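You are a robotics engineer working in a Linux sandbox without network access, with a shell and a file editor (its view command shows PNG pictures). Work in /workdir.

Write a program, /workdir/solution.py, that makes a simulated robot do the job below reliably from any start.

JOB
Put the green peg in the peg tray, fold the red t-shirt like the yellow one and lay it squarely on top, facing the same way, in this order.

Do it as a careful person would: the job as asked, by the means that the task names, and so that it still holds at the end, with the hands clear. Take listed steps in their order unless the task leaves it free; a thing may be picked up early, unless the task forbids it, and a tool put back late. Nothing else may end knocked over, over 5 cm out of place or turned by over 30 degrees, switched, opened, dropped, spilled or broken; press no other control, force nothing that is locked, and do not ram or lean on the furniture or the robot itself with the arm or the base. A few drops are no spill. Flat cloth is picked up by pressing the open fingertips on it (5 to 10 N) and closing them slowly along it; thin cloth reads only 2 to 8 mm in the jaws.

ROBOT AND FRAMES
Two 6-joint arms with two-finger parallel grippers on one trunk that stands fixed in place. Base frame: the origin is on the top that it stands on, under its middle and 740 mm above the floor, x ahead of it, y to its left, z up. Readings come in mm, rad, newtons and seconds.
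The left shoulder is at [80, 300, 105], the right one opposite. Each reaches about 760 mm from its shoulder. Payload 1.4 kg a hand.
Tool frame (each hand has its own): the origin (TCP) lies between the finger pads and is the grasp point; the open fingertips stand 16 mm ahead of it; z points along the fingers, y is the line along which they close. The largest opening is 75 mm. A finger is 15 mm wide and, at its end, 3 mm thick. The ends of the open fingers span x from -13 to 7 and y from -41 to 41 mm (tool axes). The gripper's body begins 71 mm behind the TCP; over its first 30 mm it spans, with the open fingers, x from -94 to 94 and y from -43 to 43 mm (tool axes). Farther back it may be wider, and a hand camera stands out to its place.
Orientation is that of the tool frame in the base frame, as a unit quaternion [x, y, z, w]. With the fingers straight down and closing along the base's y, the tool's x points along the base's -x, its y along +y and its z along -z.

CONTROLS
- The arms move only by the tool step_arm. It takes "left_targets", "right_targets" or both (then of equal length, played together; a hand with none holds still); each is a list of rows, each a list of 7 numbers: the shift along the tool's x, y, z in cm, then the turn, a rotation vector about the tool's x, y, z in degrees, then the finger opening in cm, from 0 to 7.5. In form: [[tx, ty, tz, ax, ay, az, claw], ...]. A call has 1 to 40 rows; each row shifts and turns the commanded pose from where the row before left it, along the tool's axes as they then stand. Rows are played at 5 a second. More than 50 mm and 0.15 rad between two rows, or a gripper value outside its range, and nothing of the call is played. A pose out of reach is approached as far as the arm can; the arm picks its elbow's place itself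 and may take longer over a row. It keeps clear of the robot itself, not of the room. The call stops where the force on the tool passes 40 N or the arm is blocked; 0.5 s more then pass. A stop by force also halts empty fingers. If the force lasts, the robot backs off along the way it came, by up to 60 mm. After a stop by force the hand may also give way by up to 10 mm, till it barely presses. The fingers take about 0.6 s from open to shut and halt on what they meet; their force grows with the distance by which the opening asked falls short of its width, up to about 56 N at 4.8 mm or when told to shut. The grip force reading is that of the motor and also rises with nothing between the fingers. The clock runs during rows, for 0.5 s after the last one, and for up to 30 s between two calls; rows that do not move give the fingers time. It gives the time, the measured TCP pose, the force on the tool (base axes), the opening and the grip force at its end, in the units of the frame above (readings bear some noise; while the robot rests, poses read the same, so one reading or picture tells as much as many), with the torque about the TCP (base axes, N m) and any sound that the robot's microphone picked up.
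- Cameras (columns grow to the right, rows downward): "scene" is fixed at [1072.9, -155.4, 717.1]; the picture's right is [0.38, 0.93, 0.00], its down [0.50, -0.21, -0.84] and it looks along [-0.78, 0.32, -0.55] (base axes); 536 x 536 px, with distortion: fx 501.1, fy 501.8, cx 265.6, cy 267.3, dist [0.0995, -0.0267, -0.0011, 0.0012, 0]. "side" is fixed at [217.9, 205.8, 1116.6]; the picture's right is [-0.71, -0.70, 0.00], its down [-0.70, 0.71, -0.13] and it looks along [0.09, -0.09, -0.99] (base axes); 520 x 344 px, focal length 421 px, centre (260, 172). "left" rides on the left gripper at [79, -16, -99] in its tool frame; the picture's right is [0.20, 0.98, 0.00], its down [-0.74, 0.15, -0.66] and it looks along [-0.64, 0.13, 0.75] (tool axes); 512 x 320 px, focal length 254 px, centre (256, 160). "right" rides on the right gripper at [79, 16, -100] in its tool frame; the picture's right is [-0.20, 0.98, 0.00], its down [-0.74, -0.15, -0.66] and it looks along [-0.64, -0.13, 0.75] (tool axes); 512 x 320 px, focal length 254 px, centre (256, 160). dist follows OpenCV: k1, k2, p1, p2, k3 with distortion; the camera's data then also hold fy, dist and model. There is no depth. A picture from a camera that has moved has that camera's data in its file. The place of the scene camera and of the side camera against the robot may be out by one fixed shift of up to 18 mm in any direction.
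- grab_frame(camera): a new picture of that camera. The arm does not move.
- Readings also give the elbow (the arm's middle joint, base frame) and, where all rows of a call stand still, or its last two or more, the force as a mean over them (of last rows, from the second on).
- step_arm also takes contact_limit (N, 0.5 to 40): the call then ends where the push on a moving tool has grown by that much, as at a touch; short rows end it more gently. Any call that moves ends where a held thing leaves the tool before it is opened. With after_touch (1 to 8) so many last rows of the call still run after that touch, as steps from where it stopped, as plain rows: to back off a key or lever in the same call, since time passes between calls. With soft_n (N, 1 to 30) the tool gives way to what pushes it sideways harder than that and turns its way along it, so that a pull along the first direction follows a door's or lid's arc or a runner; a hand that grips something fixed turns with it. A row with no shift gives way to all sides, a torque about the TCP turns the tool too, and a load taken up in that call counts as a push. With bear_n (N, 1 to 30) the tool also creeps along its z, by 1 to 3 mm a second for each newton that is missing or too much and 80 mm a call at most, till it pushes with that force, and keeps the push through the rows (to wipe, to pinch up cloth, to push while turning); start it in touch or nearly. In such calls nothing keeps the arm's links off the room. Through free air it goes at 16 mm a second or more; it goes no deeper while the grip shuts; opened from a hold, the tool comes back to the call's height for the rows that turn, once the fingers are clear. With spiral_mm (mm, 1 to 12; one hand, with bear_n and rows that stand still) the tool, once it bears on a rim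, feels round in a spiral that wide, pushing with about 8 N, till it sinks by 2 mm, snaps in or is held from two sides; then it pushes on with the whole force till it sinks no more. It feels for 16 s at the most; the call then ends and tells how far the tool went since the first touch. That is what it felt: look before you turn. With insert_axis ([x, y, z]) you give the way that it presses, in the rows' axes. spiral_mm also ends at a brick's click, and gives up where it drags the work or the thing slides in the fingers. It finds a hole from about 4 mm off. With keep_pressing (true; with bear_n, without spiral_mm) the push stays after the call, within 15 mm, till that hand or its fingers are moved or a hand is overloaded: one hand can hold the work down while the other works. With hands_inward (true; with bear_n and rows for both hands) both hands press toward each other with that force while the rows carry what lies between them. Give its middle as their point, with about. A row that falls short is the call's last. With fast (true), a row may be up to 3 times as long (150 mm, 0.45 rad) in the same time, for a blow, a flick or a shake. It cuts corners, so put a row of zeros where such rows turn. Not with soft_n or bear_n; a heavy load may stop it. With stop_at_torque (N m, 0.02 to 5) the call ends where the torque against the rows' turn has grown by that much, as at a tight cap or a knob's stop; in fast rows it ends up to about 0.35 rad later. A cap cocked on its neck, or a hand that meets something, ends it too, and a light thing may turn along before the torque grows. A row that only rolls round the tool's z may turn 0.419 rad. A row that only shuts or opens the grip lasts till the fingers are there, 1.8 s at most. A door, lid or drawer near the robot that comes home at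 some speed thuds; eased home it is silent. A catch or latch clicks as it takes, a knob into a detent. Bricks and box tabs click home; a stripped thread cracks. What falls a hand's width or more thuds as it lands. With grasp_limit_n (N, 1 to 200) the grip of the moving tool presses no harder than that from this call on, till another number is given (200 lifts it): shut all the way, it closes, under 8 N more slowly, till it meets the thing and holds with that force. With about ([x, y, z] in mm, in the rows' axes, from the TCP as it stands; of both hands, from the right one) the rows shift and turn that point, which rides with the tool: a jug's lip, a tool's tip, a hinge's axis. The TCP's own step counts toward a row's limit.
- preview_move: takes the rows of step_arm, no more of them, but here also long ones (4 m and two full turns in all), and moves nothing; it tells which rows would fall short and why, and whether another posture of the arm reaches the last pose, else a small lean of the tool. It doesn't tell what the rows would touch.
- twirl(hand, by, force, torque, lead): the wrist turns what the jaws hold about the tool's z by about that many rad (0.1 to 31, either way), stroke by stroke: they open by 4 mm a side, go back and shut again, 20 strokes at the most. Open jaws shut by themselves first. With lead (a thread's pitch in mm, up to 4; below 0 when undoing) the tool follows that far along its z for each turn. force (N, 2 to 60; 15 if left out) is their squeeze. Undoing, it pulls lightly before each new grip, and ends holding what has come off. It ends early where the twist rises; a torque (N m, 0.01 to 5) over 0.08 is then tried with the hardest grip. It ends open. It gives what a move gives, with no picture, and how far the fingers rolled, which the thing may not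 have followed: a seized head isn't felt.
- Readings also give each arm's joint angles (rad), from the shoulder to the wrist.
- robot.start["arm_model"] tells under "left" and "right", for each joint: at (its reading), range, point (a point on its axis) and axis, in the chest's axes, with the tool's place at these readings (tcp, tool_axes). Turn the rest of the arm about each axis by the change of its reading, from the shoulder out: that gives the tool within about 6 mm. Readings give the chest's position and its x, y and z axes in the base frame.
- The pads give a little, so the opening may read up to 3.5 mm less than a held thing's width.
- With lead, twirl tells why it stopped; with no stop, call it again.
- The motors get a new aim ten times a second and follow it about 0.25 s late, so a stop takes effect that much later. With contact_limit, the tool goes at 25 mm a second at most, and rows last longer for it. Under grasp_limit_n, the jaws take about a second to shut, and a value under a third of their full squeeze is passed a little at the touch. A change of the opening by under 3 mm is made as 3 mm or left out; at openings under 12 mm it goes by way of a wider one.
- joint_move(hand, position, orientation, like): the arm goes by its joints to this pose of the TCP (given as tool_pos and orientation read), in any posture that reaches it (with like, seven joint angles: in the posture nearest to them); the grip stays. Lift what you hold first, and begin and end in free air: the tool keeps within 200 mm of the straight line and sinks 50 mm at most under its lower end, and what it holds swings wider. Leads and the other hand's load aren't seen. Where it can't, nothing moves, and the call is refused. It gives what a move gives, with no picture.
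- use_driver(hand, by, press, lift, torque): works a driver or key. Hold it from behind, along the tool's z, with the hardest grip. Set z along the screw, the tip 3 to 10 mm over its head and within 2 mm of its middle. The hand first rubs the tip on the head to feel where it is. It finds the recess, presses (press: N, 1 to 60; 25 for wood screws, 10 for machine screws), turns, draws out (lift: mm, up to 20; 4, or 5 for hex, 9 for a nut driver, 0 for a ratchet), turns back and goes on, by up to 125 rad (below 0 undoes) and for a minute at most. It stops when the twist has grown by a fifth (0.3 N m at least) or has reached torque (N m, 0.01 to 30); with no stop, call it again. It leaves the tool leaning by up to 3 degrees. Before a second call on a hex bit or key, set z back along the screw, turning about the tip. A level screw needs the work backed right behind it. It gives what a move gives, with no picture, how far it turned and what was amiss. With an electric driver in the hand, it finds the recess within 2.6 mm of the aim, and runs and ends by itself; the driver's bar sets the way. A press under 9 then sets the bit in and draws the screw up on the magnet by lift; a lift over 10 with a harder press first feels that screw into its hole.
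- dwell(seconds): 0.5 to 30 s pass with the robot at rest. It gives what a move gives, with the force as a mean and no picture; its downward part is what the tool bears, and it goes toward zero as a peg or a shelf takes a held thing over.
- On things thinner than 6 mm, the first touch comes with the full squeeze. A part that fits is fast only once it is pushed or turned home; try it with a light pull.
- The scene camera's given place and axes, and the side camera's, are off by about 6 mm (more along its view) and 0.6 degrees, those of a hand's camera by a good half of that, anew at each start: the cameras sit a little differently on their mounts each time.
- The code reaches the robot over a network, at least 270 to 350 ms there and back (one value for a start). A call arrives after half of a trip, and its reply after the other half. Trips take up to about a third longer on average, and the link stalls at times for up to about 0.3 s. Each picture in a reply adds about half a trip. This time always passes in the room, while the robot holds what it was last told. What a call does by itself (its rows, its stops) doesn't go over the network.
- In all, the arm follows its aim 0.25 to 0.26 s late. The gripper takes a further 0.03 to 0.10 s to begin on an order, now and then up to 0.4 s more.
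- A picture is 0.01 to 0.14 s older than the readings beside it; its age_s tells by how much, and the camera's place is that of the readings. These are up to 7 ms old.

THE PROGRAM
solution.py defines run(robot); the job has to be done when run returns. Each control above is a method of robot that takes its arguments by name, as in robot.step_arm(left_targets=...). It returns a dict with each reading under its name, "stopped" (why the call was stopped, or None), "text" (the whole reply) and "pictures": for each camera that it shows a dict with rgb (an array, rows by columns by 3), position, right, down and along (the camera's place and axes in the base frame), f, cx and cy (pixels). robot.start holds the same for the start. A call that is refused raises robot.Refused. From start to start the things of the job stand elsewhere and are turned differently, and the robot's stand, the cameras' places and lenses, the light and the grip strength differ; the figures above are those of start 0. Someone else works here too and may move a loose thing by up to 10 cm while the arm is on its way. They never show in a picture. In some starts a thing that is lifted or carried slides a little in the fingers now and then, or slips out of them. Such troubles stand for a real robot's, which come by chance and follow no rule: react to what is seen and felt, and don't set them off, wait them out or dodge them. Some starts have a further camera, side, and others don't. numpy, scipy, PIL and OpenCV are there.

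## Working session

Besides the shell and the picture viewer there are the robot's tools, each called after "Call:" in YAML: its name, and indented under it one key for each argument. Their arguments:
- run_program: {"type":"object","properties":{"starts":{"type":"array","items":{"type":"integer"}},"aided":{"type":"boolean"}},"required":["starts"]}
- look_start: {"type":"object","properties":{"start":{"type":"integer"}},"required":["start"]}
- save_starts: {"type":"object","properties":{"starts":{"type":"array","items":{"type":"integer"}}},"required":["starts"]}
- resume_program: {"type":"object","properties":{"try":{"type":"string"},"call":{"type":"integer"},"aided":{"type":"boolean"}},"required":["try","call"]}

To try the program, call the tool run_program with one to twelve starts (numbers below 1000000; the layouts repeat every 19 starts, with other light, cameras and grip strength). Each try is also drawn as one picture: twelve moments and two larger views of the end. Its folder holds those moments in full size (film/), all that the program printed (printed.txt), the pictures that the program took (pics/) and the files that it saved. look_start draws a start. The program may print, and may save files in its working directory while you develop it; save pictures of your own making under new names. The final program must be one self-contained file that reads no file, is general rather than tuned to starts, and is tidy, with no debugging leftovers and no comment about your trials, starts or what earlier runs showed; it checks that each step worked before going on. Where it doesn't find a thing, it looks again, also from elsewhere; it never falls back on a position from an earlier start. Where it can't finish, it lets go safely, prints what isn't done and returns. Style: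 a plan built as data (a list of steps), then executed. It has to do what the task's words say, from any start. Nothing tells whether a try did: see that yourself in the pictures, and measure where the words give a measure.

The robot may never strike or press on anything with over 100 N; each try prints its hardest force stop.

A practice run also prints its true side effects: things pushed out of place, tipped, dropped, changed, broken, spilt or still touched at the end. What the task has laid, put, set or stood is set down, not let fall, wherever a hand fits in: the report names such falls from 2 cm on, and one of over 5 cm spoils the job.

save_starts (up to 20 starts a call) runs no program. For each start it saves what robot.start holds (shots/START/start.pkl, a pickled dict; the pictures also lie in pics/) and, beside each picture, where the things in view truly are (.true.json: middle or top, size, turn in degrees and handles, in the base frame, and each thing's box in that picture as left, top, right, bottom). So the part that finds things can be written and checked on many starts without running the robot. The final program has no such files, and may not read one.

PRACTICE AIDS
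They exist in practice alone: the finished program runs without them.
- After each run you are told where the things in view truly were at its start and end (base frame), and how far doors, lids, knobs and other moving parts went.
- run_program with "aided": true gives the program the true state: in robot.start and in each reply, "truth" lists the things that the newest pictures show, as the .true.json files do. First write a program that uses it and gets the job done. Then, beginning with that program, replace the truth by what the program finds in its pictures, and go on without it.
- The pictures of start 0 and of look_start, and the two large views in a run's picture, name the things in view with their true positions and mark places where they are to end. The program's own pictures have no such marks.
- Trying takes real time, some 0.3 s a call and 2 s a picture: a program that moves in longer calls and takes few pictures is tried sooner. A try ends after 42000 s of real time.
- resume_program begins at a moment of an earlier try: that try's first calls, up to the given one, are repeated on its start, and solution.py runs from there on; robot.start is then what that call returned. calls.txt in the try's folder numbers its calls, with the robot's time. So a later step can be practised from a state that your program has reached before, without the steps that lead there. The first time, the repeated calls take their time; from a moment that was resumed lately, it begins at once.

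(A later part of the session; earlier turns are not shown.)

```bash
cd /workdir; cat -n src/2_arms.py
```

```text
     1	
     2	
     3	# ------------------------------------------------------------------------------------ motion
     4	
     5	FRICTION = np.radians([0.45, 0.8, 0.9, 2.2, 2.0, 1.3])
     6	SAG = np.radians([0, 0.3, -0.2, 0.6, 0, 0])
     7	STIFFNESS = 1000.0 * np.array([80, 80, 80, 10, 10, 10])
     8	FULL_STEP, FULL_TURN, MOST_ROWS, WATCHED_ROWS = 46.0, 0.14, 40, 14
     9	CLEAR_HEIGHT, DEEPEST, HOLDING = 115.0, 46.0, 0.7
    10	
    11	# A stretch of motion: postures to pass, the finger opening at its end, and the longest step of a row.
    12	Leg = namedtuple("Leg", "postures opening step rows", defaults=(FULL_STEP, 1))
    13	
    14	
    15	class Setback(Exception):
    16	    """A step did not go as planned; the scene has to be looked at again."""
    17	
    18	
    19	class Unseen(Setback):
    20	    """A thing does not show in the pictures; it has to be looked for from other places."""
    21	
    22	
    23	class Stuck(Setback):
    24	    """Another go at the step would not help."""
    25	
    26	
    27	def pressing(posture, force):
    28	    """The aim at which the soft joints make the fingertips bear straight down with force."""
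    29	    aims = {}
    30	    for hand, joints in posture.items():
    31	        heights = chain(hand, joints + np.vstack([np.zeros(6), 1e-4 * np.eye(6)]))[0][:, 2]
    32	        levers = (heights[1:] - heights[0]) / 1e-4
    33	        aims[hand] = joints - min(force, DEEPEST / (levers ** 2 / STIFFNESS).sum()) * levers / STIFFNESS
    34	    return aims
    35	
    36	
    37	def paced(aims, leg):
    38	    """Poses along the joint aims, for each hand, spaced evenly and no farther apart than the leg allows."""
    39	    knots = np.arange(len(aims))
    40	    fine = np.linspace(0, knots[-1], 16 * knots[-1] + 1)
    41	
    42	    def between(hand, places):
    43	        joints = np.array([aim[hand] for aim in aims])
    44	        return chain(hand, np.stack([np.interp(places, knots, column) for column in joints.T], 1))[:2]
    45	
    46	    effort = np.full(len(fine) - 1, 1e-6)
    47	    for hand in aims[0]:
    48	        tips, axes = between(hand, fine)
    49	        turns = np.arccos(np.clip((np.einsum("nij,nij->n", axes[1:], axes[:-1]) - 1) / 2, -1, 1))
    50	        shifts = np.linalg.norm(np.diff(tips, axis=0), axis=1)
    51	        effort = np.maximum(effort, np.maximum(shifts / leg.step, turns / (FULL_TURN * max(1, leg.step / FULL_STEP))))
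    52	    total = np.concatenate([[0], np.cumsum(effort)])
    53	    marks = np.linspace(0, total[-1], max(math.ceil(total[-1]), leg.rows) + 1)[1:]
    54	    return {hand: list(zip(*between(hand, np.interp(marks, total, fine)))) for hand in aims[0]}
    55	
    56	
    57	def rejoining(pose, step):
    58	    """Two steps that lead from a pose to one of a path."""
    59	    turn = Rotation.from_matrix(pose[1].T @ step[1]).as_rotvec()
    60	    return [(pose[0] + part * (step[0] - pose[0]), pose[1] @ Rotation.from_rotvec(part * turn).as_matrix(), step[2])
    61	            for part in (1 / 3, 2 / 3)]
    62	
    63	
    64	class Arms:
    65	    """Plans and plays the arms' moves, aiming each joint ahead by what its friction holds back."""
    66	
    67	    def __init__(self, robot):
    68	        self.robot, self.reading, self.boxes, self.astray = robot, robot.start, [], set()
    69	        self.aim = {hand: self.pose(hand) for hand in HANDS}
    70	        self.claw = {hand: min(75.0, self.opening(hand)) for hand in HANDS}
    71	        self.lead = {hand: np.array([FRICTION - SAG, -FRICTION - SAG]) for hand in HANDS}
    72	
    73	    def pose(self, hand):
    74	        axes = TO_TABLE @ Rotation.from_quat(self.reading[hand + "_orientation"]).as_matrix()
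    75	        return TO_TABLE @ self.reading[hand + "_tool_pos"] + axes @ TIP, axes
    76	
    77	    def opening(self, hand):
    78	        return self.reading[hand + "_opening"]
    79	
    80	    def posture(self, hands=HANDS):
    81	        return {hand: joints_for(hand, *self.pose(hand)) for hand in hands}
    82	
    83	    def through(self, posture, stations, idle=None):
    84	        """The postures that meet each station's goals in turn, from posture on, and their mean strain."""
    85	        if idle is None:
    86	            idle = self.posture([hand for hand in HANDS if hand not in posture])
    87	        postures, total = [], 0.0
    88	        for goals in stations:
    89	            posture, cost = solve(goals, posture, self.boxes, idle)
    90	            postures.append(posture)
    91	            total += cost
    92	        return postures, total / len(stations)
    93	
    94	    def shifted(self, posture, shift):
    95	        """The posture with the fingertips moved by shift (one for all, or one a hand) in the same attitude."""
    96	        goals = {}
    97	        for hand, joints in posture.items():
    98	            tip, axes = pose_of(hand, joints)
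    99	            goals[hand] = Goal(tip + (shift[hand] if isinstance(shift, dict) else shift),
   100	                               [(CLOSING, axes[:, 1], at(8, 8, 30)), (FINGERS, axes[:, 2], 4.0)])
   101	        return self.through(posture, [goals])[0][0]
   102	
   103	    def raised(self, posture, height=CLEAR_HEIGHT):
   104	        return self.shifted(posture, {hand: UP * max(0.0, height - pose_of(hand, joints)[0][2])
   105	                                      for hand, joints in posture.items()})
   106	
   107	    def travel(self, posture, opening):
   108	        """Go to posture from above, over everything on the table."""
   109	        way = [self.raised(self.posture(posture)), self.raised(posture), self.shifted(posture, 12 * UP)]
   110	        self.move([Leg(way[:1], None), Leg(way[1:], opening), Leg([posture], opening, 12)], learn=True)
   111	
   112	    def park(self):
   113	        if any(np.abs(joints - PARKED[hand]).max() > 0.15 for hand, joints in self.posture().items()):
   114	            self.move([Leg([self.raised(self.posture()), PARKED], None)])
   115	
   116	    def move(self, legs, learn=False, **options):
   117	        """Play the legs.  With learn, they end in free air: note how far the joints trail their aims there.
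   118	
   119	        After a call that broke off, that tells where the aim has got to instead.
   120	        """
   121	        hands = list(legs[0].postures[0])
   122	        posture = self.posture(hands)
   123	        aims = [{hand: joints_for(hand, *self.aim[hand]) for hand in hands}]
   124	        lead = {hand: aims[0][hand] - posture[hand] for hand in hands}
   125	        run_up = {hand: np.zeros(6) for hand in hands}
   126	        claw, paths = dict(self.claw), {hand: [] for hand in hands}
   127	        for leg in legs:
   128	            aims = aims[-1:]
   129	            for following in leg.postures:
   130	                for hand in hands:
   131	                    change = following[hand] - posture[hand]
   132	                    run_up[hand] = change + np.where(change * run_up[hand] >= 0, run_up[hand], 0)
   133	                    lead[hand] = np.select([change > 0.002, change < -0.002], self.lead[hand], lead[hand])
   134	                posture = following
   135	                aims.append({hand: np.clip(posture[hand] + lead[hand], LOW + 0.01, HIGH - 0.01) for hand in hands})
   136	            for hand, poses in paced(aims, leg).items():
   137	                openings = np.linspace(claw[hand], claw[hand] if leg.opening is None else leg.opening, len(poses) + 1)
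   138	                paths[hand] += [(*pose, opening) for pose, opening in zip(poses, openings[1:])]
   139	                claw[hand] = openings[-1]
   140	        self.play(paths, fast=any(leg.step > FULL_STEP for leg in legs), **options)
   141	        for hand, joints in self.posture(hands if learn else []).items():
   142	            if hand in self.astray:
   143	                self.aim[hand], self.astray = pose_of(hand, joints + lead[hand]), self.astray - {hand}
   144	                continue
   145	            for known, moved in zip(self.lead[hand], (run_up[hand] > 0.03, run_up[hand] < -0.03)):
   146	                known[moved] += 0.6 * np.clip(aims[-1][hand] - joints - known, -FRICTION, FRICTION)[moved]
   147	
   148	    def rows(self, hand, path):
   149	        rows = []
   150	        for tip, axes, opening in path:
   151	            last_tip, last_axes = self.aim[hand]
   152	            shift = last_axes.T @ (tip - axes @ TIP - last_tip) + TIP
   153	            turn = Rotation.from_matrix(last_axes.T @ axes).as_rotvec(degrees=True)
   154	            rows.append([*(shift / 10).tolist(), *turn.tolist(), float(opening) / 10])
   155	            self.aim[hand], self.claw[hand] = (tip, axes), opening
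   156	        return rows
   157	
   158	    def play(self, paths, most=MOST_ROWS, **options):
   159	        """Play each hand's poses in calls of at most so many rows; a thing that only shifts in the fingers does not end them."""
   160	        while any(paths.values()):
   161	            count = max(map(len, paths.values()))
   162	            done = math.ceil(count / math.ceil(count / most))
   163	            rows = {hand + "_targets": self.rows(hand, path[:done]) for hand, path in paths.items()}
   164	            try:
   165	                self.reading = self.robot.step_arm(**rows, **options)
   166	            except self.robot.Refused as refusal:
   167	                self.reading = dict(self.robot.dwell(seconds=0.5), stopped=str(refusal))
   168	            stopped = self.reading["stopped"]
   169	            if stopped or "out of reach" in self.reading["text"]:
   170	                self.aim.update({hand: self.pose(hand) for hand in paths})
   171	                shifted = re.search(r"row (\d+).*left the tool", stopped or "")
   172	                if not shifted or min(map(self.opening, paths)) < HOLDING:
   173	                    self.astray |= set(paths)
   174	                    raise Setback(stopped or "a pose was out of reach")
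   175	                done = int(shifted[1]) - 1
   176	            paths = {hand: path[done:] for hand, path in paths.items()}
   177	            if stopped:
   178	                paths = {hand: rejoining(self.aim[hand], path[0]) + path for hand, path in paths.items()}
```

```bash
cd /workdir; cat -n src/3_see.py
```

```text
     1	
     2	
     3	# ------------------------------------------------------------------------------------ vision
     4	
     5	CELL, GRID_CORNER, GRID_SHAPE = 2.0, at(-230, -500), (390, 620)
     6	
     7	# Colours as (least hue, greatest hue, least saturation), measured against the bare table.
     8	HUES = {"red": (-35, 25, 0.27), "brown": (22, 62, 0.17), "yellow": (58, 100, 0.21), "green": (100, 178, 0.13),
     9	        "blue": (190, 280, 0.17)}
    10	TRAY_COLOURS = ("brown", "blue", "green")
    11	COLLAR, NECKLINE = 57.0, 40.0
    12	
    13	# A rectangular thing: the middle of its top, the bearing of its length, and (length, width).
    14	Box = namedtuple("Box", "centre angle size")
    15	
    16	
    17	def cell_of(point):
    18	    return np.round((point - GRID_CORNER)[..., :2] / CELL).astype(int)
    19	
    20	
    21	def place_of(cells):
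    22	    return GRID_CORNER + CELL * np.asarray(cells, float) @ np.eye(2, 3)
    23	
    24	
    25	GRID = place_of(np.dstack(np.indices(GRID_SHAPE)[::-1]))
    26	
    27	
    28	def window(field, point, half):
    29	    """The part of a map that lies within half cells of point; zero beyond the map."""
    30	    column, row = cell_of(point)
    31	    return cv2.warpAffine(field, np.float32([[1, 0, half - column], [0, 1, half - row]]), (2 * half + 1,) * 2)
    32	
    33	
    34	class View:
    35	    """A picture, with what is needed to lay it out as a map of the table."""
    36	
    37	    def __init__(self, camera, picture, arms, white=np.array([0.06, 0.16, 5.0]), shift=0.0):
    38	        self.picture = picture
    39	        self.position = TO_TABLE @ picture["position"] + shift
    40	        self.axes = TO_TABLE @ np.column_stack([picture[name] for name in ("right", "down", "along")])
    41	        logs = np.log(cv2.GaussianBlur(np.float32(picture["rgb"]), (0, 0), 0.7) + 4)
    42	        self.tones = np.dstack([logs[..., 0] - logs[..., 1], logs[..., 1] - logs[..., 2], logs.mean(2)])
    43	        self.clear = self.unhidden(camera, arms)
    44	        self.white = self.table_tone(white)
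    45	
    46	    def pixels(self, points):
    47	        x, y, depth = np.moveaxis((points - self.position) @ self.axes, -1, 0)
    48	        x, y = x / np.maximum(depth, 1), y / np.maximum(depth, 1)
    49	        if "dist" in self.picture:
    50	            k1, k2, p1, p2, k3 = self.picture["dist"]
    51	            square = np.minimum(x * x + y * y, 1.5)
    52	            gain = 1 + square * (k1 + square * (k2 + square * k3))
    53	            x, y = (x * gain + 2 * p1 * x * y + p2 * (square + 2 * x * x),
    54	                    y * gain + 2 * p2 * x * y + p1 * (square + 2 * y * y))
    55	        focal = self.picture["f"]
    56	        pixels = np.stack([self.picture["cx"] + focal * x, self.picture["cy"] + self.picture.get("fy", focal) * y], -1)
    57	        return np.where(depth[..., None] > 1, np.clip(pixels - 0.5, -5000, 5000), -5000).astype(np.float32)
    58	
    59	    def unhidden(self, camera, arms):
    60	        """Which pixels the robot itself does not cover."""
    61	        clear = np.ones(self.tones.shape[:2], np.uint8)
    62	        balls = [(height * POLE, 45 if height < 40 else 16) for height in range(20, 900, 20)]
    63	        for hand, joints in arms.posture().items():
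    64	            tip, axes = arms.pose(hand)
    65	            if hand == camera:
    66	                gap = arms.opening(hand) / 2
    67	                solids = [[(x, side * y, z) for z, xs, ys in ((3, (-13, 13), (gap - 3, gap + 7)),
    68	                                                              (-40, (-20, 22), (gap - 3, gap + 22)),
    69	                                                              (-75, (-20, 22), (gap - 3, gap + 27)))
    70	                           for x in xs for y in ys] for side in (-1, 1)]
    71	                solids.append([(x, y, z) for x in (-60, 14) for y in (-52, 52) for z in (-70, -95)])
    72	                for solid in solids:
    73	                    cv2.fillConvexPoly(clear, cv2.convexHull(np.int32(self.pixels(tip + solid @ axes.T))), 0)
    74	            else:
    75	                balls += list(zip(chain(hand, joints)[2][0], RADII))
    76	                balls += [(tip + axes @ at(0, side * arms.opening(hand) / 2, -20), 20) for side in (-1, 1)]
    77	            balls += [(FOOT[hand] + height * UP, 55) for height in (30, 100, 170)]
    78	        rows, columns = np.indices(clear.shape)[:, 1::3, 1::3]
    79	        rays = np.dstack([columns - self.picture["cx"], rows - self.picture["cy"], np.full(rows.shape, self.picture["f"])])
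    80	        rays = rays @ self.axes.T / np.linalg.norm(rays, axis=2, keepdims=True)
    81	        centres, radii = (np.array(column) for column in zip(*balls))
    82	        tangents = np.sqrt(np.maximum(1, ((centres - self.position) ** 2).sum(1) - (radii + 12) ** 2))
    83	        free = np.uint8((rays @ (centres - self.position).T < tangents).all(2))
    84	        return clear * cv2.resize(free, clear.shape[::-1], interpolation=cv2.INTER_NEAREST)
    85	
    86	    def sample(self, height):
    87	        """The tones on the level plane at height, and where they are known."""
    88	        pixels = self.pixels(GRID + height * UP)
    89	        return cv2.remap(self.tones, pixels, None, cv2.INTER_LINEAR), cv2.remap(self.clear, pixels, None, cv2.INTER_NEAREST)
    90	
    91	    def table_tone(self, usual):
    92	        """The tone of the bare table, or the usual one where too little of it shows."""
    93	        tones, known = self.sample(0)
    94	        pale = tones[(known > 0) & (np.abs(tones[..., 0]) < 0.25) & (np.abs(tones[..., 1] - 0.12) < 0.32)
    95	                     & (np.abs(GRID[..., 1] + 80) < 250)]
    96	        return np.median(pale[pale[:, 2] >= np.median(pale[:, 2])], 0) if len(pale) > 400 else usual
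    97	
    98	    def map(self, colours, height):
    99	        """Evidence for the colours on the plane at height: 1 where seen, -1 where not, 0 where unknown."""
   100	        tones, known = self.sample(height)
   101	        a, b, _ = np.moveaxis(tones - self.white, -1, 0)
   102	        hue, saturation = (np.degrees(np.arctan2(b, a)) + 60) % 360 - 60, np.hypot(a, b)
   103	        strength = np.max([saturation / least * ((hue > low) & (hue < high))
   104	                           for low, high, least in map(HUES.get, colours)], 0)
   105	        return np.float32(np.clip(4 * (strength - 1), -1, 1) * known)
   106	
   107	    def collar(self, near, up, reach):
   108	        """The middle of the collar's round seams near a point, and how clearly they show (0 to 1)."""
   109	        angles, steps = np.linspace(-1.3, 1.3, 60), np.arange(-reach, reach + 1, CELL)
   110	        arc = np.outer(-np.cos(angles), up) + np.outer(np.sin(angles), left_of(up))
   111	        centres = (near + steps[:, None, None] * up + steps[:, None] * left_of(up)).reshape(-1, 3)
   112	        distance = length(near - self.position)
   113	        light = cv2.GaussianBlur(self.tones[..., 2], (0, 0), 0.7 * self.picture["f"] / distance)
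   114	        red = np.float32(self.clear * (self.tones[..., 0] - self.white[0] > HUES["red"][2]))
   115	
   116	        def ring(image, radius):
   117	            values = cv2.remap(image, self.pixels(centres[:, None] + radius * arc), None, cv2.INTER_LINEAR)
   118	            return ndimage.uniform_filter1d(values, 5, axis=1)
   119	
   120	        def seam(radius):
   121	            flanks = np.array([[ring(light, radius + give + side) - ring(light, radius + give) for give in (-2, 0, 2)]
   122	                               for side in (-5, 5)])
   123	            darker = (flanks.min(0) - 0.3 * np.ptp(flanks, axis=0)).max(0)
   124	            return (np.clip(darker / 0.05, -0.3, 1) * ring(red, radius + 6)).mean(1)
   125	
   126	        scores = 0.6 * seam(COLLAR) + 0.4 * seam(NECKLINE) if distance < 500 else seam(COLLAR)
   127	        scores = ndimage.gaussian_filter(scores.reshape(len(steps), -1), 0.7).ravel()
   128	        best = (scores - 0.1 * ((centres - near) ** 2).sum(1) / reach ** 2).argmax()
   129	        return centres[best], float(scores[best])
   130	
   131	    def front_edge(self):
   132	        """How far inward the table's front edge lies: where the bare top ends."""
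   133	        tones, known = self.sample(0)
   134	        a, b, light = np.moveaxis(tones - self.white, -1, 0)
   135	        bare = known * np.where((np.hypot(a, b) < 0.1) & (light > -0.45), 1.0, -1.0)
   136	        rise = np.cumsum(bare[:, np.abs(GRID[0, :, 0] - 300) < 450].sum(1))
   137	        sharpness = rise[20:] - 2 * rise[10:-10] + rise[:-20]
   138	        return GRID[10 + sharpness[:GRID_SHAPE[0] // 3].argmax(), 0, 1] + CELL / 2
   139	
   140	
   141	def agreement(field, pattern):
   142	    """How well pattern agrees with field (-1 to 1), for each shift from the middle of field."""
   143	    pattern = np.float32(pattern)
   144	    overlap = cv2.matchTemplate(np.abs(field), np.abs(pattern), cv2.TM_CCORR)
   145	    return cv2.matchTemplate(field, pattern, cv2.TM_CCORR) / (overlap + 0.05 * np.abs(pattern).sum() + 1e-6)
   146	
   147	
   148	def peak(scores, slack):
   149	    """The shift with the best score, and that score; shifts beyond slack count for less."""
   150	    shifts = CELL * (np.dstack(np.indices(scores.shape)[::-1]) - len(scores) // 2)
   151	    best = np.unravel_index((scores - 0.02 * (shifts ** 2).sum(2) / slack ** 2).argmax(), scores.shape)
   152	    return at(*shifts[best]), float(scores[best])
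   153	
   154	
   155	def fit_shape(field, corners, centre, angles, reach, slack=60.0, margin=12.0):
   156	    """Where near centre, and at which of the angles, a polygon best matches a map; and how well."""
   157	    half = int((np.linalg.norm(corners, axis=1).max() + margin) / CELL) + 2
   158	    part, best = window(field, centre, half + int(reach / CELL)), None
   159	    for angle in angles:
   160	        inside = np.zeros((2 * half + 1,) * 2, np.uint8)
   161	        cv2.fillPoly(inside, [np.int32(16 * (corners @ turned(angle)[:2, :2].T / CELL + half))], 1, shift=4)
   162	        within = inside * np.where(ndimage.distance_transform_edt(inside) * CELL <= margin, 1.0, 0.15)
   163	        around = (inside - 1.0) * (ndimage.distance_transform_edt(1 - inside) * CELL <= margin)
   164	        shift, score = peak((agreement(part, within) + agreement(part, around)) / 2, slack)
   165	        if best is None or score > best[2]:
   166	            best = (place_of(cell_of(centre)) + shift + centre[2] * UP, angle, score)
   167	    return best
   168	
   169	
   170	def corners_of(size):
   171	    return np.array([[1, 1], [-1, 1], [-1, -1], [1, -1]]) * np.divide(size, 2)
   172	
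   173	
   174	def blobs(field, least_area):
   175	    """The outlines of the patches in a map, largest first; hidden cells count as the nearest known ones."""
   176	    gap, nearest = ndimage.distance_transform_edt(field == 0, return_indices=True)
   177	    mask = np.uint8((field[tuple(nearest)] > 0) & (gap < 25))
   178	    mask = cv2.morphologyEx(cv2.morphologyEx(mask, cv2.MORPH_CLOSE, np.ones((3, 3))), cv2.MORPH_OPEN, np.ones((3, 3)))
   179	    contours = sorted(cv2.findContours(mask, cv2.RETR_EXTERNAL, cv2.CHAIN_APPROX_NONE)[0], key=cv2.contourArea, reverse=True)
   180	    return [evenly(place_of(contour[:, 0])) for contour in contours if cv2.contourArea(contour) * CELL ** 2 >= least_area]
   181	
   182	
   183	def evenly(outline):
   184	    """The closed outline, smoothed, with one point to a millimetre; it runs clockwise."""
   185	    outline = ndimage.uniform_filter1d(outline, 3, axis=0, mode="wrap")
   186	    arcs = np.concatenate([[0], np.cumsum(np.linalg.norm(outline - np.roll(outline, -1, 0), axis=1))])
   187	    return np.column_stack([np.interp(np.arange(arcs[-1]), arcs[:-1], column, period=arcs[-1]) for column in outline.T])
   188	
   189	
   190	def stretch(outline, point, start, end):
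   191	    """The part of an outline from start to end millimetres on from point, which count clockwise."""
   192	    nearest = np.linalg.norm(outline - point, axis=1).argmin()
   193	    return outline[(nearest + np.arange(start, end, np.sign(end - start))) % len(outline)]
   194	
   195	
   196	def line_through(points):
   197	    """A point on the line that most of the points lie on, and its direction from the first to the last."""
   198	    dx, dy, x, y = cv2.fitLine(np.float32(points[:, :2]), cv2.DIST_L1, 0, 0.01, 0.01).ravel()
   199	    return at(x, y), at(dx, dy) * np.sign(at(dx, dy) @ (points[-1] - points[0]) or 1)
   200	
   201	
   202	def crossing(outline, point, direction):
   203	    """Where the line from point in a direction last leaves an outline."""
   204	    aside = np.abs((outline - point) @ left_of(direction))
   205	    return point + direction * ((outline[aside < aside.min() + 3] - point) @ direction).max()
   206	
   207	
   208	def box_round(outline, height=0.0):
   209	    centre, size, degrees = cv2.minAreaRect(np.float32(outline[:, :2]))
   210	    angle = math.radians(degrees) + (math.pi / 2 if size[1] > size[0] else 0)
   211	    return Box(at(*centre, height), wrapped(angle, math.pi), (max(size), min(size)))
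   212	
   213	
   214	def farthest(outline, direction):
   215	    """The end of an outline in a direction."""
   216	    extent = outline @ unit(direction)
   217	    ends = outline[extent > extent.max() - 3]
   218	    return ends[np.linalg.norm(ends - outline[extent.argmax()], axis=1) < 25].mean(0)
   219	
   220	
   221	def inward_at(outline, point, radius=45):
   222	    """The direction from a point on an outline into the shape."""
   223	    near = stretch(outline, point, -radius, radius)
   224	    return unit(6 * left_of(unit(near[0] - near[-1])) + near.mean(0) - point)
```

```bash
cd /workdir; cat -n src/4_work.py
```

```text
     1	
     2	
     3	# ------------------------------------------------------------------------- looking and taking
     4	
     5	HOVER, PRESS = 42.0, 5.0
     6	LOOKOUTS = (-0.6, -1.4, -2.0)
     7	
     8	# Where the fingers go down: their middle, the line along which they close, their opening, the step to a fuller hold,
     9	# the least thickness that counts as one, how far the hand moves while they close, so that one finger can stay where
    10	# it is, the way they should point, and the tool axes found for it.
    11	Pinch = namedtuple("Pinch", "point closing opening deeper least sweep pointing axes",
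    12	                   defaults=(0, np.zeros(3), 1.8, np.zeros(3), -UP, None))
    13	
    14	# A place for each hand, with the turn since the pinch and the way the fingers point.  With a hinge, the hand may
    15	# only swing about that line of the cloth.
    16	Station = namedtuple("Station", "places turn pointing hinge", defaults=(0.0, -UP, None))
    17	
    18	
    19	def attitude(closing, pointing):
    20	    tilt = np.cross(-UP, unit(pointing))
    21	    upright = np.column_stack([left_of(closing), closing, -UP])
    22	    return Rotation.from_rotvec(unit(tilt) * math.asin(min(1.0, length(tilt)))).as_matrix() @ upright
    23	
    24	
    25	def goal_at(station, hand, pinch, miss):
    26	    turn = turned(station.turn)
    27	    wishes = list(zip(np.eye(3), attitude(turn @ pinch.closing, station.pointing).T, (1, 1, 1.5)))
    28	    if station.hinge is not None:
    29	        wishes.append((station.hinge @ pinch.axes, turn @ station.hinge, 3))
    30	    return Goal(station.places[hand] + miss, wishes)
    31	
    32	
    33	class Bench:
    34	    """The robot at its table: looks at it, and takes hold of things where the hand cameras see them.
    35	
    36	    The overview is the picture of a fixed camera.  A hand's miss is what has to be added to a place in the overview
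    37	    for that hand to get there.
    38	    """
    39	
    40	    def __init__(self, robot):
    41	        self.robot, self.arms = robot, Arms(robot)
    42	        self.whites = {camera: View(camera, picture, self.arms).white
    43	                       for camera, picture in robot.start["pictures"].items()}
    44	        self.fixed = [camera for camera in ("side", "scene") if camera in self.whites]
    45	        self.offset, self.views, self.edge = np.zeros(3), [], None
    46	        self.misses = {hand: np.zeros(3) for hand in HANDS}
    47	        self.pinches, self.deeper, self.posture, self.pending, self.taken = {}, {}, {}, [], None
    48	
    49	    def grab(self, camera):
    50	        picture = self.robot.grab_frame(camera=camera)["pictures"][camera]
    51	        view = View(camera, picture, self.arms, self.whites[camera], self.offset * (camera == self.fixed[0]))
    52	        self.whites[camera] = view.white
    53	        return view
    54	
    55	    def blindness(self, camera):
    56	        """How much of the table's front part a fixed camera does not see, and a little more for a slanted view."""
    57	        view = self.grab(camera)
    58	        return 0.08 * view.axes[2, 2] - view.sample(0)[1][(np.abs(GRID - at(280, -205)) < (240, 145, 1)).all(2)].mean()
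    59	
    60	    def look(self, all_round=False):
    61	        """Take a new overview with the arms out of the way; all round, other pictures fill in what it does not show."""
    62	        arms, others = self.arms, []
    63	        arms.park()
    64	        if not self.views:
    65	            self.fixed = sorted(self.fixed, key=self.blindness)
    66	        for angle in LOOKOUTS if all_round else ():
    67	            goal = gripping(FOOT["left"] + 270 * toward(angle) + 220 * UP, left_of(toward(angle)))
    68	            arms.travel(solve_afresh("left", goal, arms.boxes)[0], 0)
    69	            others.append(self.grab("left"))
    70	        arms.park()
    71	        self.views = [self.grab(camera) for camera in self.fixed[:1 + all_round]] + others
    72	        self.edge = self.views[0].front_edge()
    73	
    74	    def map(self, colours, height, views=None):
    75	        """The map from the first of the views that sees each cell; without views, of what lies on the table."""
    76	        field = np.zeros(GRID_SHAPE, np.float32)
    77	        for view in views or self.views:
    78	            field = np.where(field == 0, view.map(colours, height), field)
    79	        return np.where(GRID[..., 1] < self.edge - (35 if views else 0), np.float32(0 if views else -1), field)
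    80	
    81	    def find_box(self, colours, height, sizes):
    82	        """The patch of these colours whose length and width lie within sizes."""
    83	        for views in [self.views] + [[view] for view in self.views[1:]]:
    84	            field = self.map(colours, height, views) * (GRID[..., 1] > self.edge)
    85	            for outline in blobs(field, 0.5 * sizes[0][0] * sizes[1][0]):
    86	                box = box_round(outline, height)
    87	                if all(low <= side <= high for side, (low, high) in zip(box.size, sizes)):
    88	                    angles = box.angle + np.radians(np.arange(-6, 7, 1.5))
    89	                    return Box(*fit_shape(field, corners_of(box.size), box.centre, angles, 10)[:2], box.size)
    90	        raise Unseen("nothing %s of the right size is in view" % colours[0])
    91	
    92	    def find_again(self, view, colours, box, slack=25.0):
    93	        """The box as a hand camera sees it from close by."""
    94	        centre, angle, score = fit_shape(self.map(colours, box.centre[2], [view]), corners_of(box.size), box.centre,
    95	                                         box.angle + np.radians(np.arange(-12, 13, 2)), 50, slack)
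    96	        if score < 0.5:
    97	            raise Setback("the %s thing is not where it was" % colours[0])
    98	        return Box(centre, angle, box.size)
    99	
   100	    def cloth(self, height=3.0):
   101	        outlines = blobs(self.map(["red"], height), 8000)
   102	        if not outlines:
   103	            raise Unseen("the red t-shirt is not in view")
   104	        return outlines[0]
   105	
   106	    def displacement(self, seen, colour, height, point, known):
   107	        """How far from its place in the overview a hand camera's map shows the colour around point."""
   108	        half, reach, known = 70, 22, CELL * np.round(known * FLAT / CELL)
   109	        spread = cv2.getGaussianKernel(2 * half + 1, 50 / CELL)
   110	        shift, score = peak(agreement(window(self.map([colour], height, self.views[:1]), point, half + reach),
   111	                                      window(seen, point + known, half) * (spread @ spread.T)), 18.0)
   112	        if score < 0.6:
   113	            raise Setback("the %s t-shirt is not where it was" % colour)
   114	        return known - shift
   115	
   116	    def miss(self, hand, view, point, height):
   117	        """The hand's miss at a point on the cloth.  A slanted view counts for little along its line of sight."""
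   118	        known, ray = self.misses[hand] * FLAT, point - view.position
   119	        change = self.displacement(self.map(["red"], height, [view]), "red", height, point, known) - known
   120	        doubt = 1 / (1 + (1.3 * ray[2] / length(ray * FLAT)) ** 4)
   121	        return known + change - doubt * (change @ unit(ray * FLAT)) * unit(ray * FLAT)
   122	
   123	    def stance(self, pinches, route=()):
   124	        """The posture for the pinches, and the pinches with the hands the way round that also suits the route."""
   125	        arms, options, best = self.arms, [], None
   126	        for hand, pinch in pinches.items():
   127	            goals = [gripping(pinch.point, side * pinch.closing, pinch.pointing) for side in (1, -1)]
   128	            options.append([(hand, goal, solve_afresh(hand, goal, arms.boxes)[0][hand]) for goal in goals])
   129	        stations = [station for leg in route for station in leg.postures][1::2]
   130	        for choice in itertools.product(*options):
   131	            goals = {hand: goal for hand, goal, _ in choice}
   132	            posture = arms.through({hand: joints for hand, _, joints in choice}, [goals])[0][0]
   133	            (posture,), cost = arms.through(posture, [goals])
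   134	            chosen = {hand: pinch._replace(closing=goals[hand].wishes[0][1], axes=pose_of(hand, posture[hand])[1])
   135	                      for hand, pinch in pinches.items()}
   136	            cost = 3 * cost + 0.1 * sum(joints[5] ** 2 for joints in posture.values())
   137	            if stations and (best is None or cost < best[0]):
   138	                cost += 2 * arms.through(posture, [{hand: goal_at(one, hand, pinch, 0) for hand, pinch in chosen.items()}
   139	                                                   for one in stations])[1]
   140	            if best is None or cost < best[0]:
   141	                best = cost, posture, chosen
   142	        return best[1:]
   143	
   144	    def line_up(self, posture, height, aside=None):
   145	        """Hover over the pinches, or aside from them, and find each hand's miss there.  Returns the hands' views."""
   146	        arms, opening = self.arms, max(pinch.opening for pinch in self.pinches.values())
   147	        arms.travel(arms.shifted(posture, {hand: self.misses[hand] + HOVER * UP + (aside or {}).get(hand, 0)
   148	                                           for hand in posture}), opening)
   149	        views = {hand: self.grab(hand) for hand in posture}
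   150	        self.misses.update({hand: self.miss(hand, view, self.pinches[hand].point, height) for hand, view in views.items()})
   151	        return views
   152	
   153	    def settle(self, posture, opening):
   154	        """Bring the fingertips to just over the posture, correcting for where the joints come to rest."""
   155	        arms = self.arms
   156	        for height in (30, 20):
   157	            arms.move([Leg([arms.shifted(posture, height * UP)], opening, 12)], learn=True)
   158	            if all(length((arms.pose(hand)[0] - pose_of(hand, joints)[0]) * FLAT) < 3 for hand, joints in posture.items()):
   159	                break
   160	
   161	    def touch(self, posture, opening, force):
   162	        """Set the fingertips down on the posture's places, bearing with force."""
   163	        arms = self.arms
   164	        arms.travel(arms.shifted(posture, 45 * UP), opening)
   165	        arms.move([Leg([arms.shifted(posture, 20 * UP)], None, 13), Leg([posture], None, 7),
   166	                   Leg([pressing(posture, force)], None, 9)])
   167	
   168	    def pinch(self, posture):
   169	        """Press the open fingertips on the cloth and close them along it.  A slight hold is undone and taken deeper."""
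   170	        arms, opening = self.arms, max(pinch.opening for pinch in self.pinches.values())
   171	        self.deeper = {hand: np.zeros(3) for hand in posture}
   172	        for goes_left in (2, 1, 0):
   173	            spot = arms.shifted(posture, {hand: self.misses[hand] + self.deeper[hand] for hand in posture})
   174	            closed = arms.shifted(spot, {hand: pinch.sweep for hand, pinch in self.pinches.items()})
   175	            self.settle(spot, opening)
   176	            arms.move([Leg([arms.shifted(spot, 8 * UP)], opening, 14), Leg([spot], opening, 9),
   177	                       Leg([pressing(spot, PRESS)], opening, 16), Leg([pressing(arms.shifted(closed, -5 * UP), PRESS)], 0, rows=4)])
   178	            slight = [hand for hand, pinch in self.pinches.items() if arms.opening(hand) < pinch.least]
   179	            if not slight or not goes_left:
   180	                break
   181	            arms.move([Leg([pressing(spot, PRESS)], opening, rows=4), Leg([arms.shifted(spot, 18 * UP)], opening, 16)])
   182	            self.deeper.update({hand: self.deeper[hand] + self.pinches[hand].deeper for hand in slight})
   183	        if min(map(arms.opening, self.pinches)) < HOLDING:
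   184	            raise Setback("the fingers caught no cloth")
   185	        self.posture, self.taken = closed, arms.shifted(closed, 15 * UP)
   186	        self.pending = [Leg([arms.shifted(closed, 10 * UP)], 0)]
   187	
   188	    def take(self, pinches, route, height=3.0):
   189	        """Pinch the cloth so that it can be led along the route."""
   190	        posture, self.pinches = self.stance(pinches, route)
   191	        self.line_up(posture, height)
   192	        self.pinch(posture)
   193	
   194	    def lead(self, route):
   195	        """Take the hands along the route's stations."""
   196	        legs, self.pending = self.pending, []
   197	        for leg in route:
   198	            stations = [{hand: goal_at(station, hand, pinch, self.misses[hand] + turned(station.turn) @ self.deeper[hand])
   199	                         for hand, pinch in self.pinches.items()} for station in leg.postures]
   200	            legs.append(leg._replace(postures=self.arms.through(self.posture, stations)[0]))
   201	            self.posture = legs[-1].postures[-1]
   202	        self.arms.move(legs, most=WATCHED_ROWS)
   203	        if route[-1].opening == 0 and min(map(self.arms.opening, self.pinches)) < HOLDING:
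   204	            raise Setback("the cloth slipped from the fingers")
   205	
   206	    def release(self, last, opening, brush=np.zeros(3)):
   207	        """Open the fingers at the last station, moving along brush, and lift them away."""
   208	        middle, self.taken = sum(last.places.values()) / len(last.places), None
   209	
   210	        def moved(shift, apart=0):
   211	            return [last._replace(places={hand: place + shift + unit(place - middle) * max(0, apart - length(place - middle))
   212	                                          for hand, place in last.places.items()})]
   213	
   214	        try:
   215	            self.lead([Leg(moved(0.4 * brush + UP), opening, rows=2), Leg(moved(brush + 14 * UP), opening, 25),
   216	                       Leg(moved(1.2 * brush + 45 * UP) + moved(1.3 * brush + 100 * UP, 120), opening)])
   217	        except Setback:
   218	            self.let_go()
   219	
   220	    def let_go(self):
   221	        """Open the hands and lift them clear.  What they hold up in the air is first set down where it was taken."""
   222	        arms, taken, self.taken = self.arms, self.taken, None
   223	        tips = [arms.pose(hand)[0] for hand in taken or () if arms.opening(hand) > HOLDING]
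   224	        if any(tip[2] > 50 or tip[1] < self.edge + 30 for tip in tips):
   225	            with contextlib.suppress(Setback):
   226	                arms.travel(taken, None)
   227	        posture = arms.posture()
   228	        arms.move([Leg([arms.shifted(posture, 2 * UP)], 40, rows=3), Leg([arms.raised(posture)], 40, 30)],
   229	                  learn=True, grasp_limit_n=200)
```

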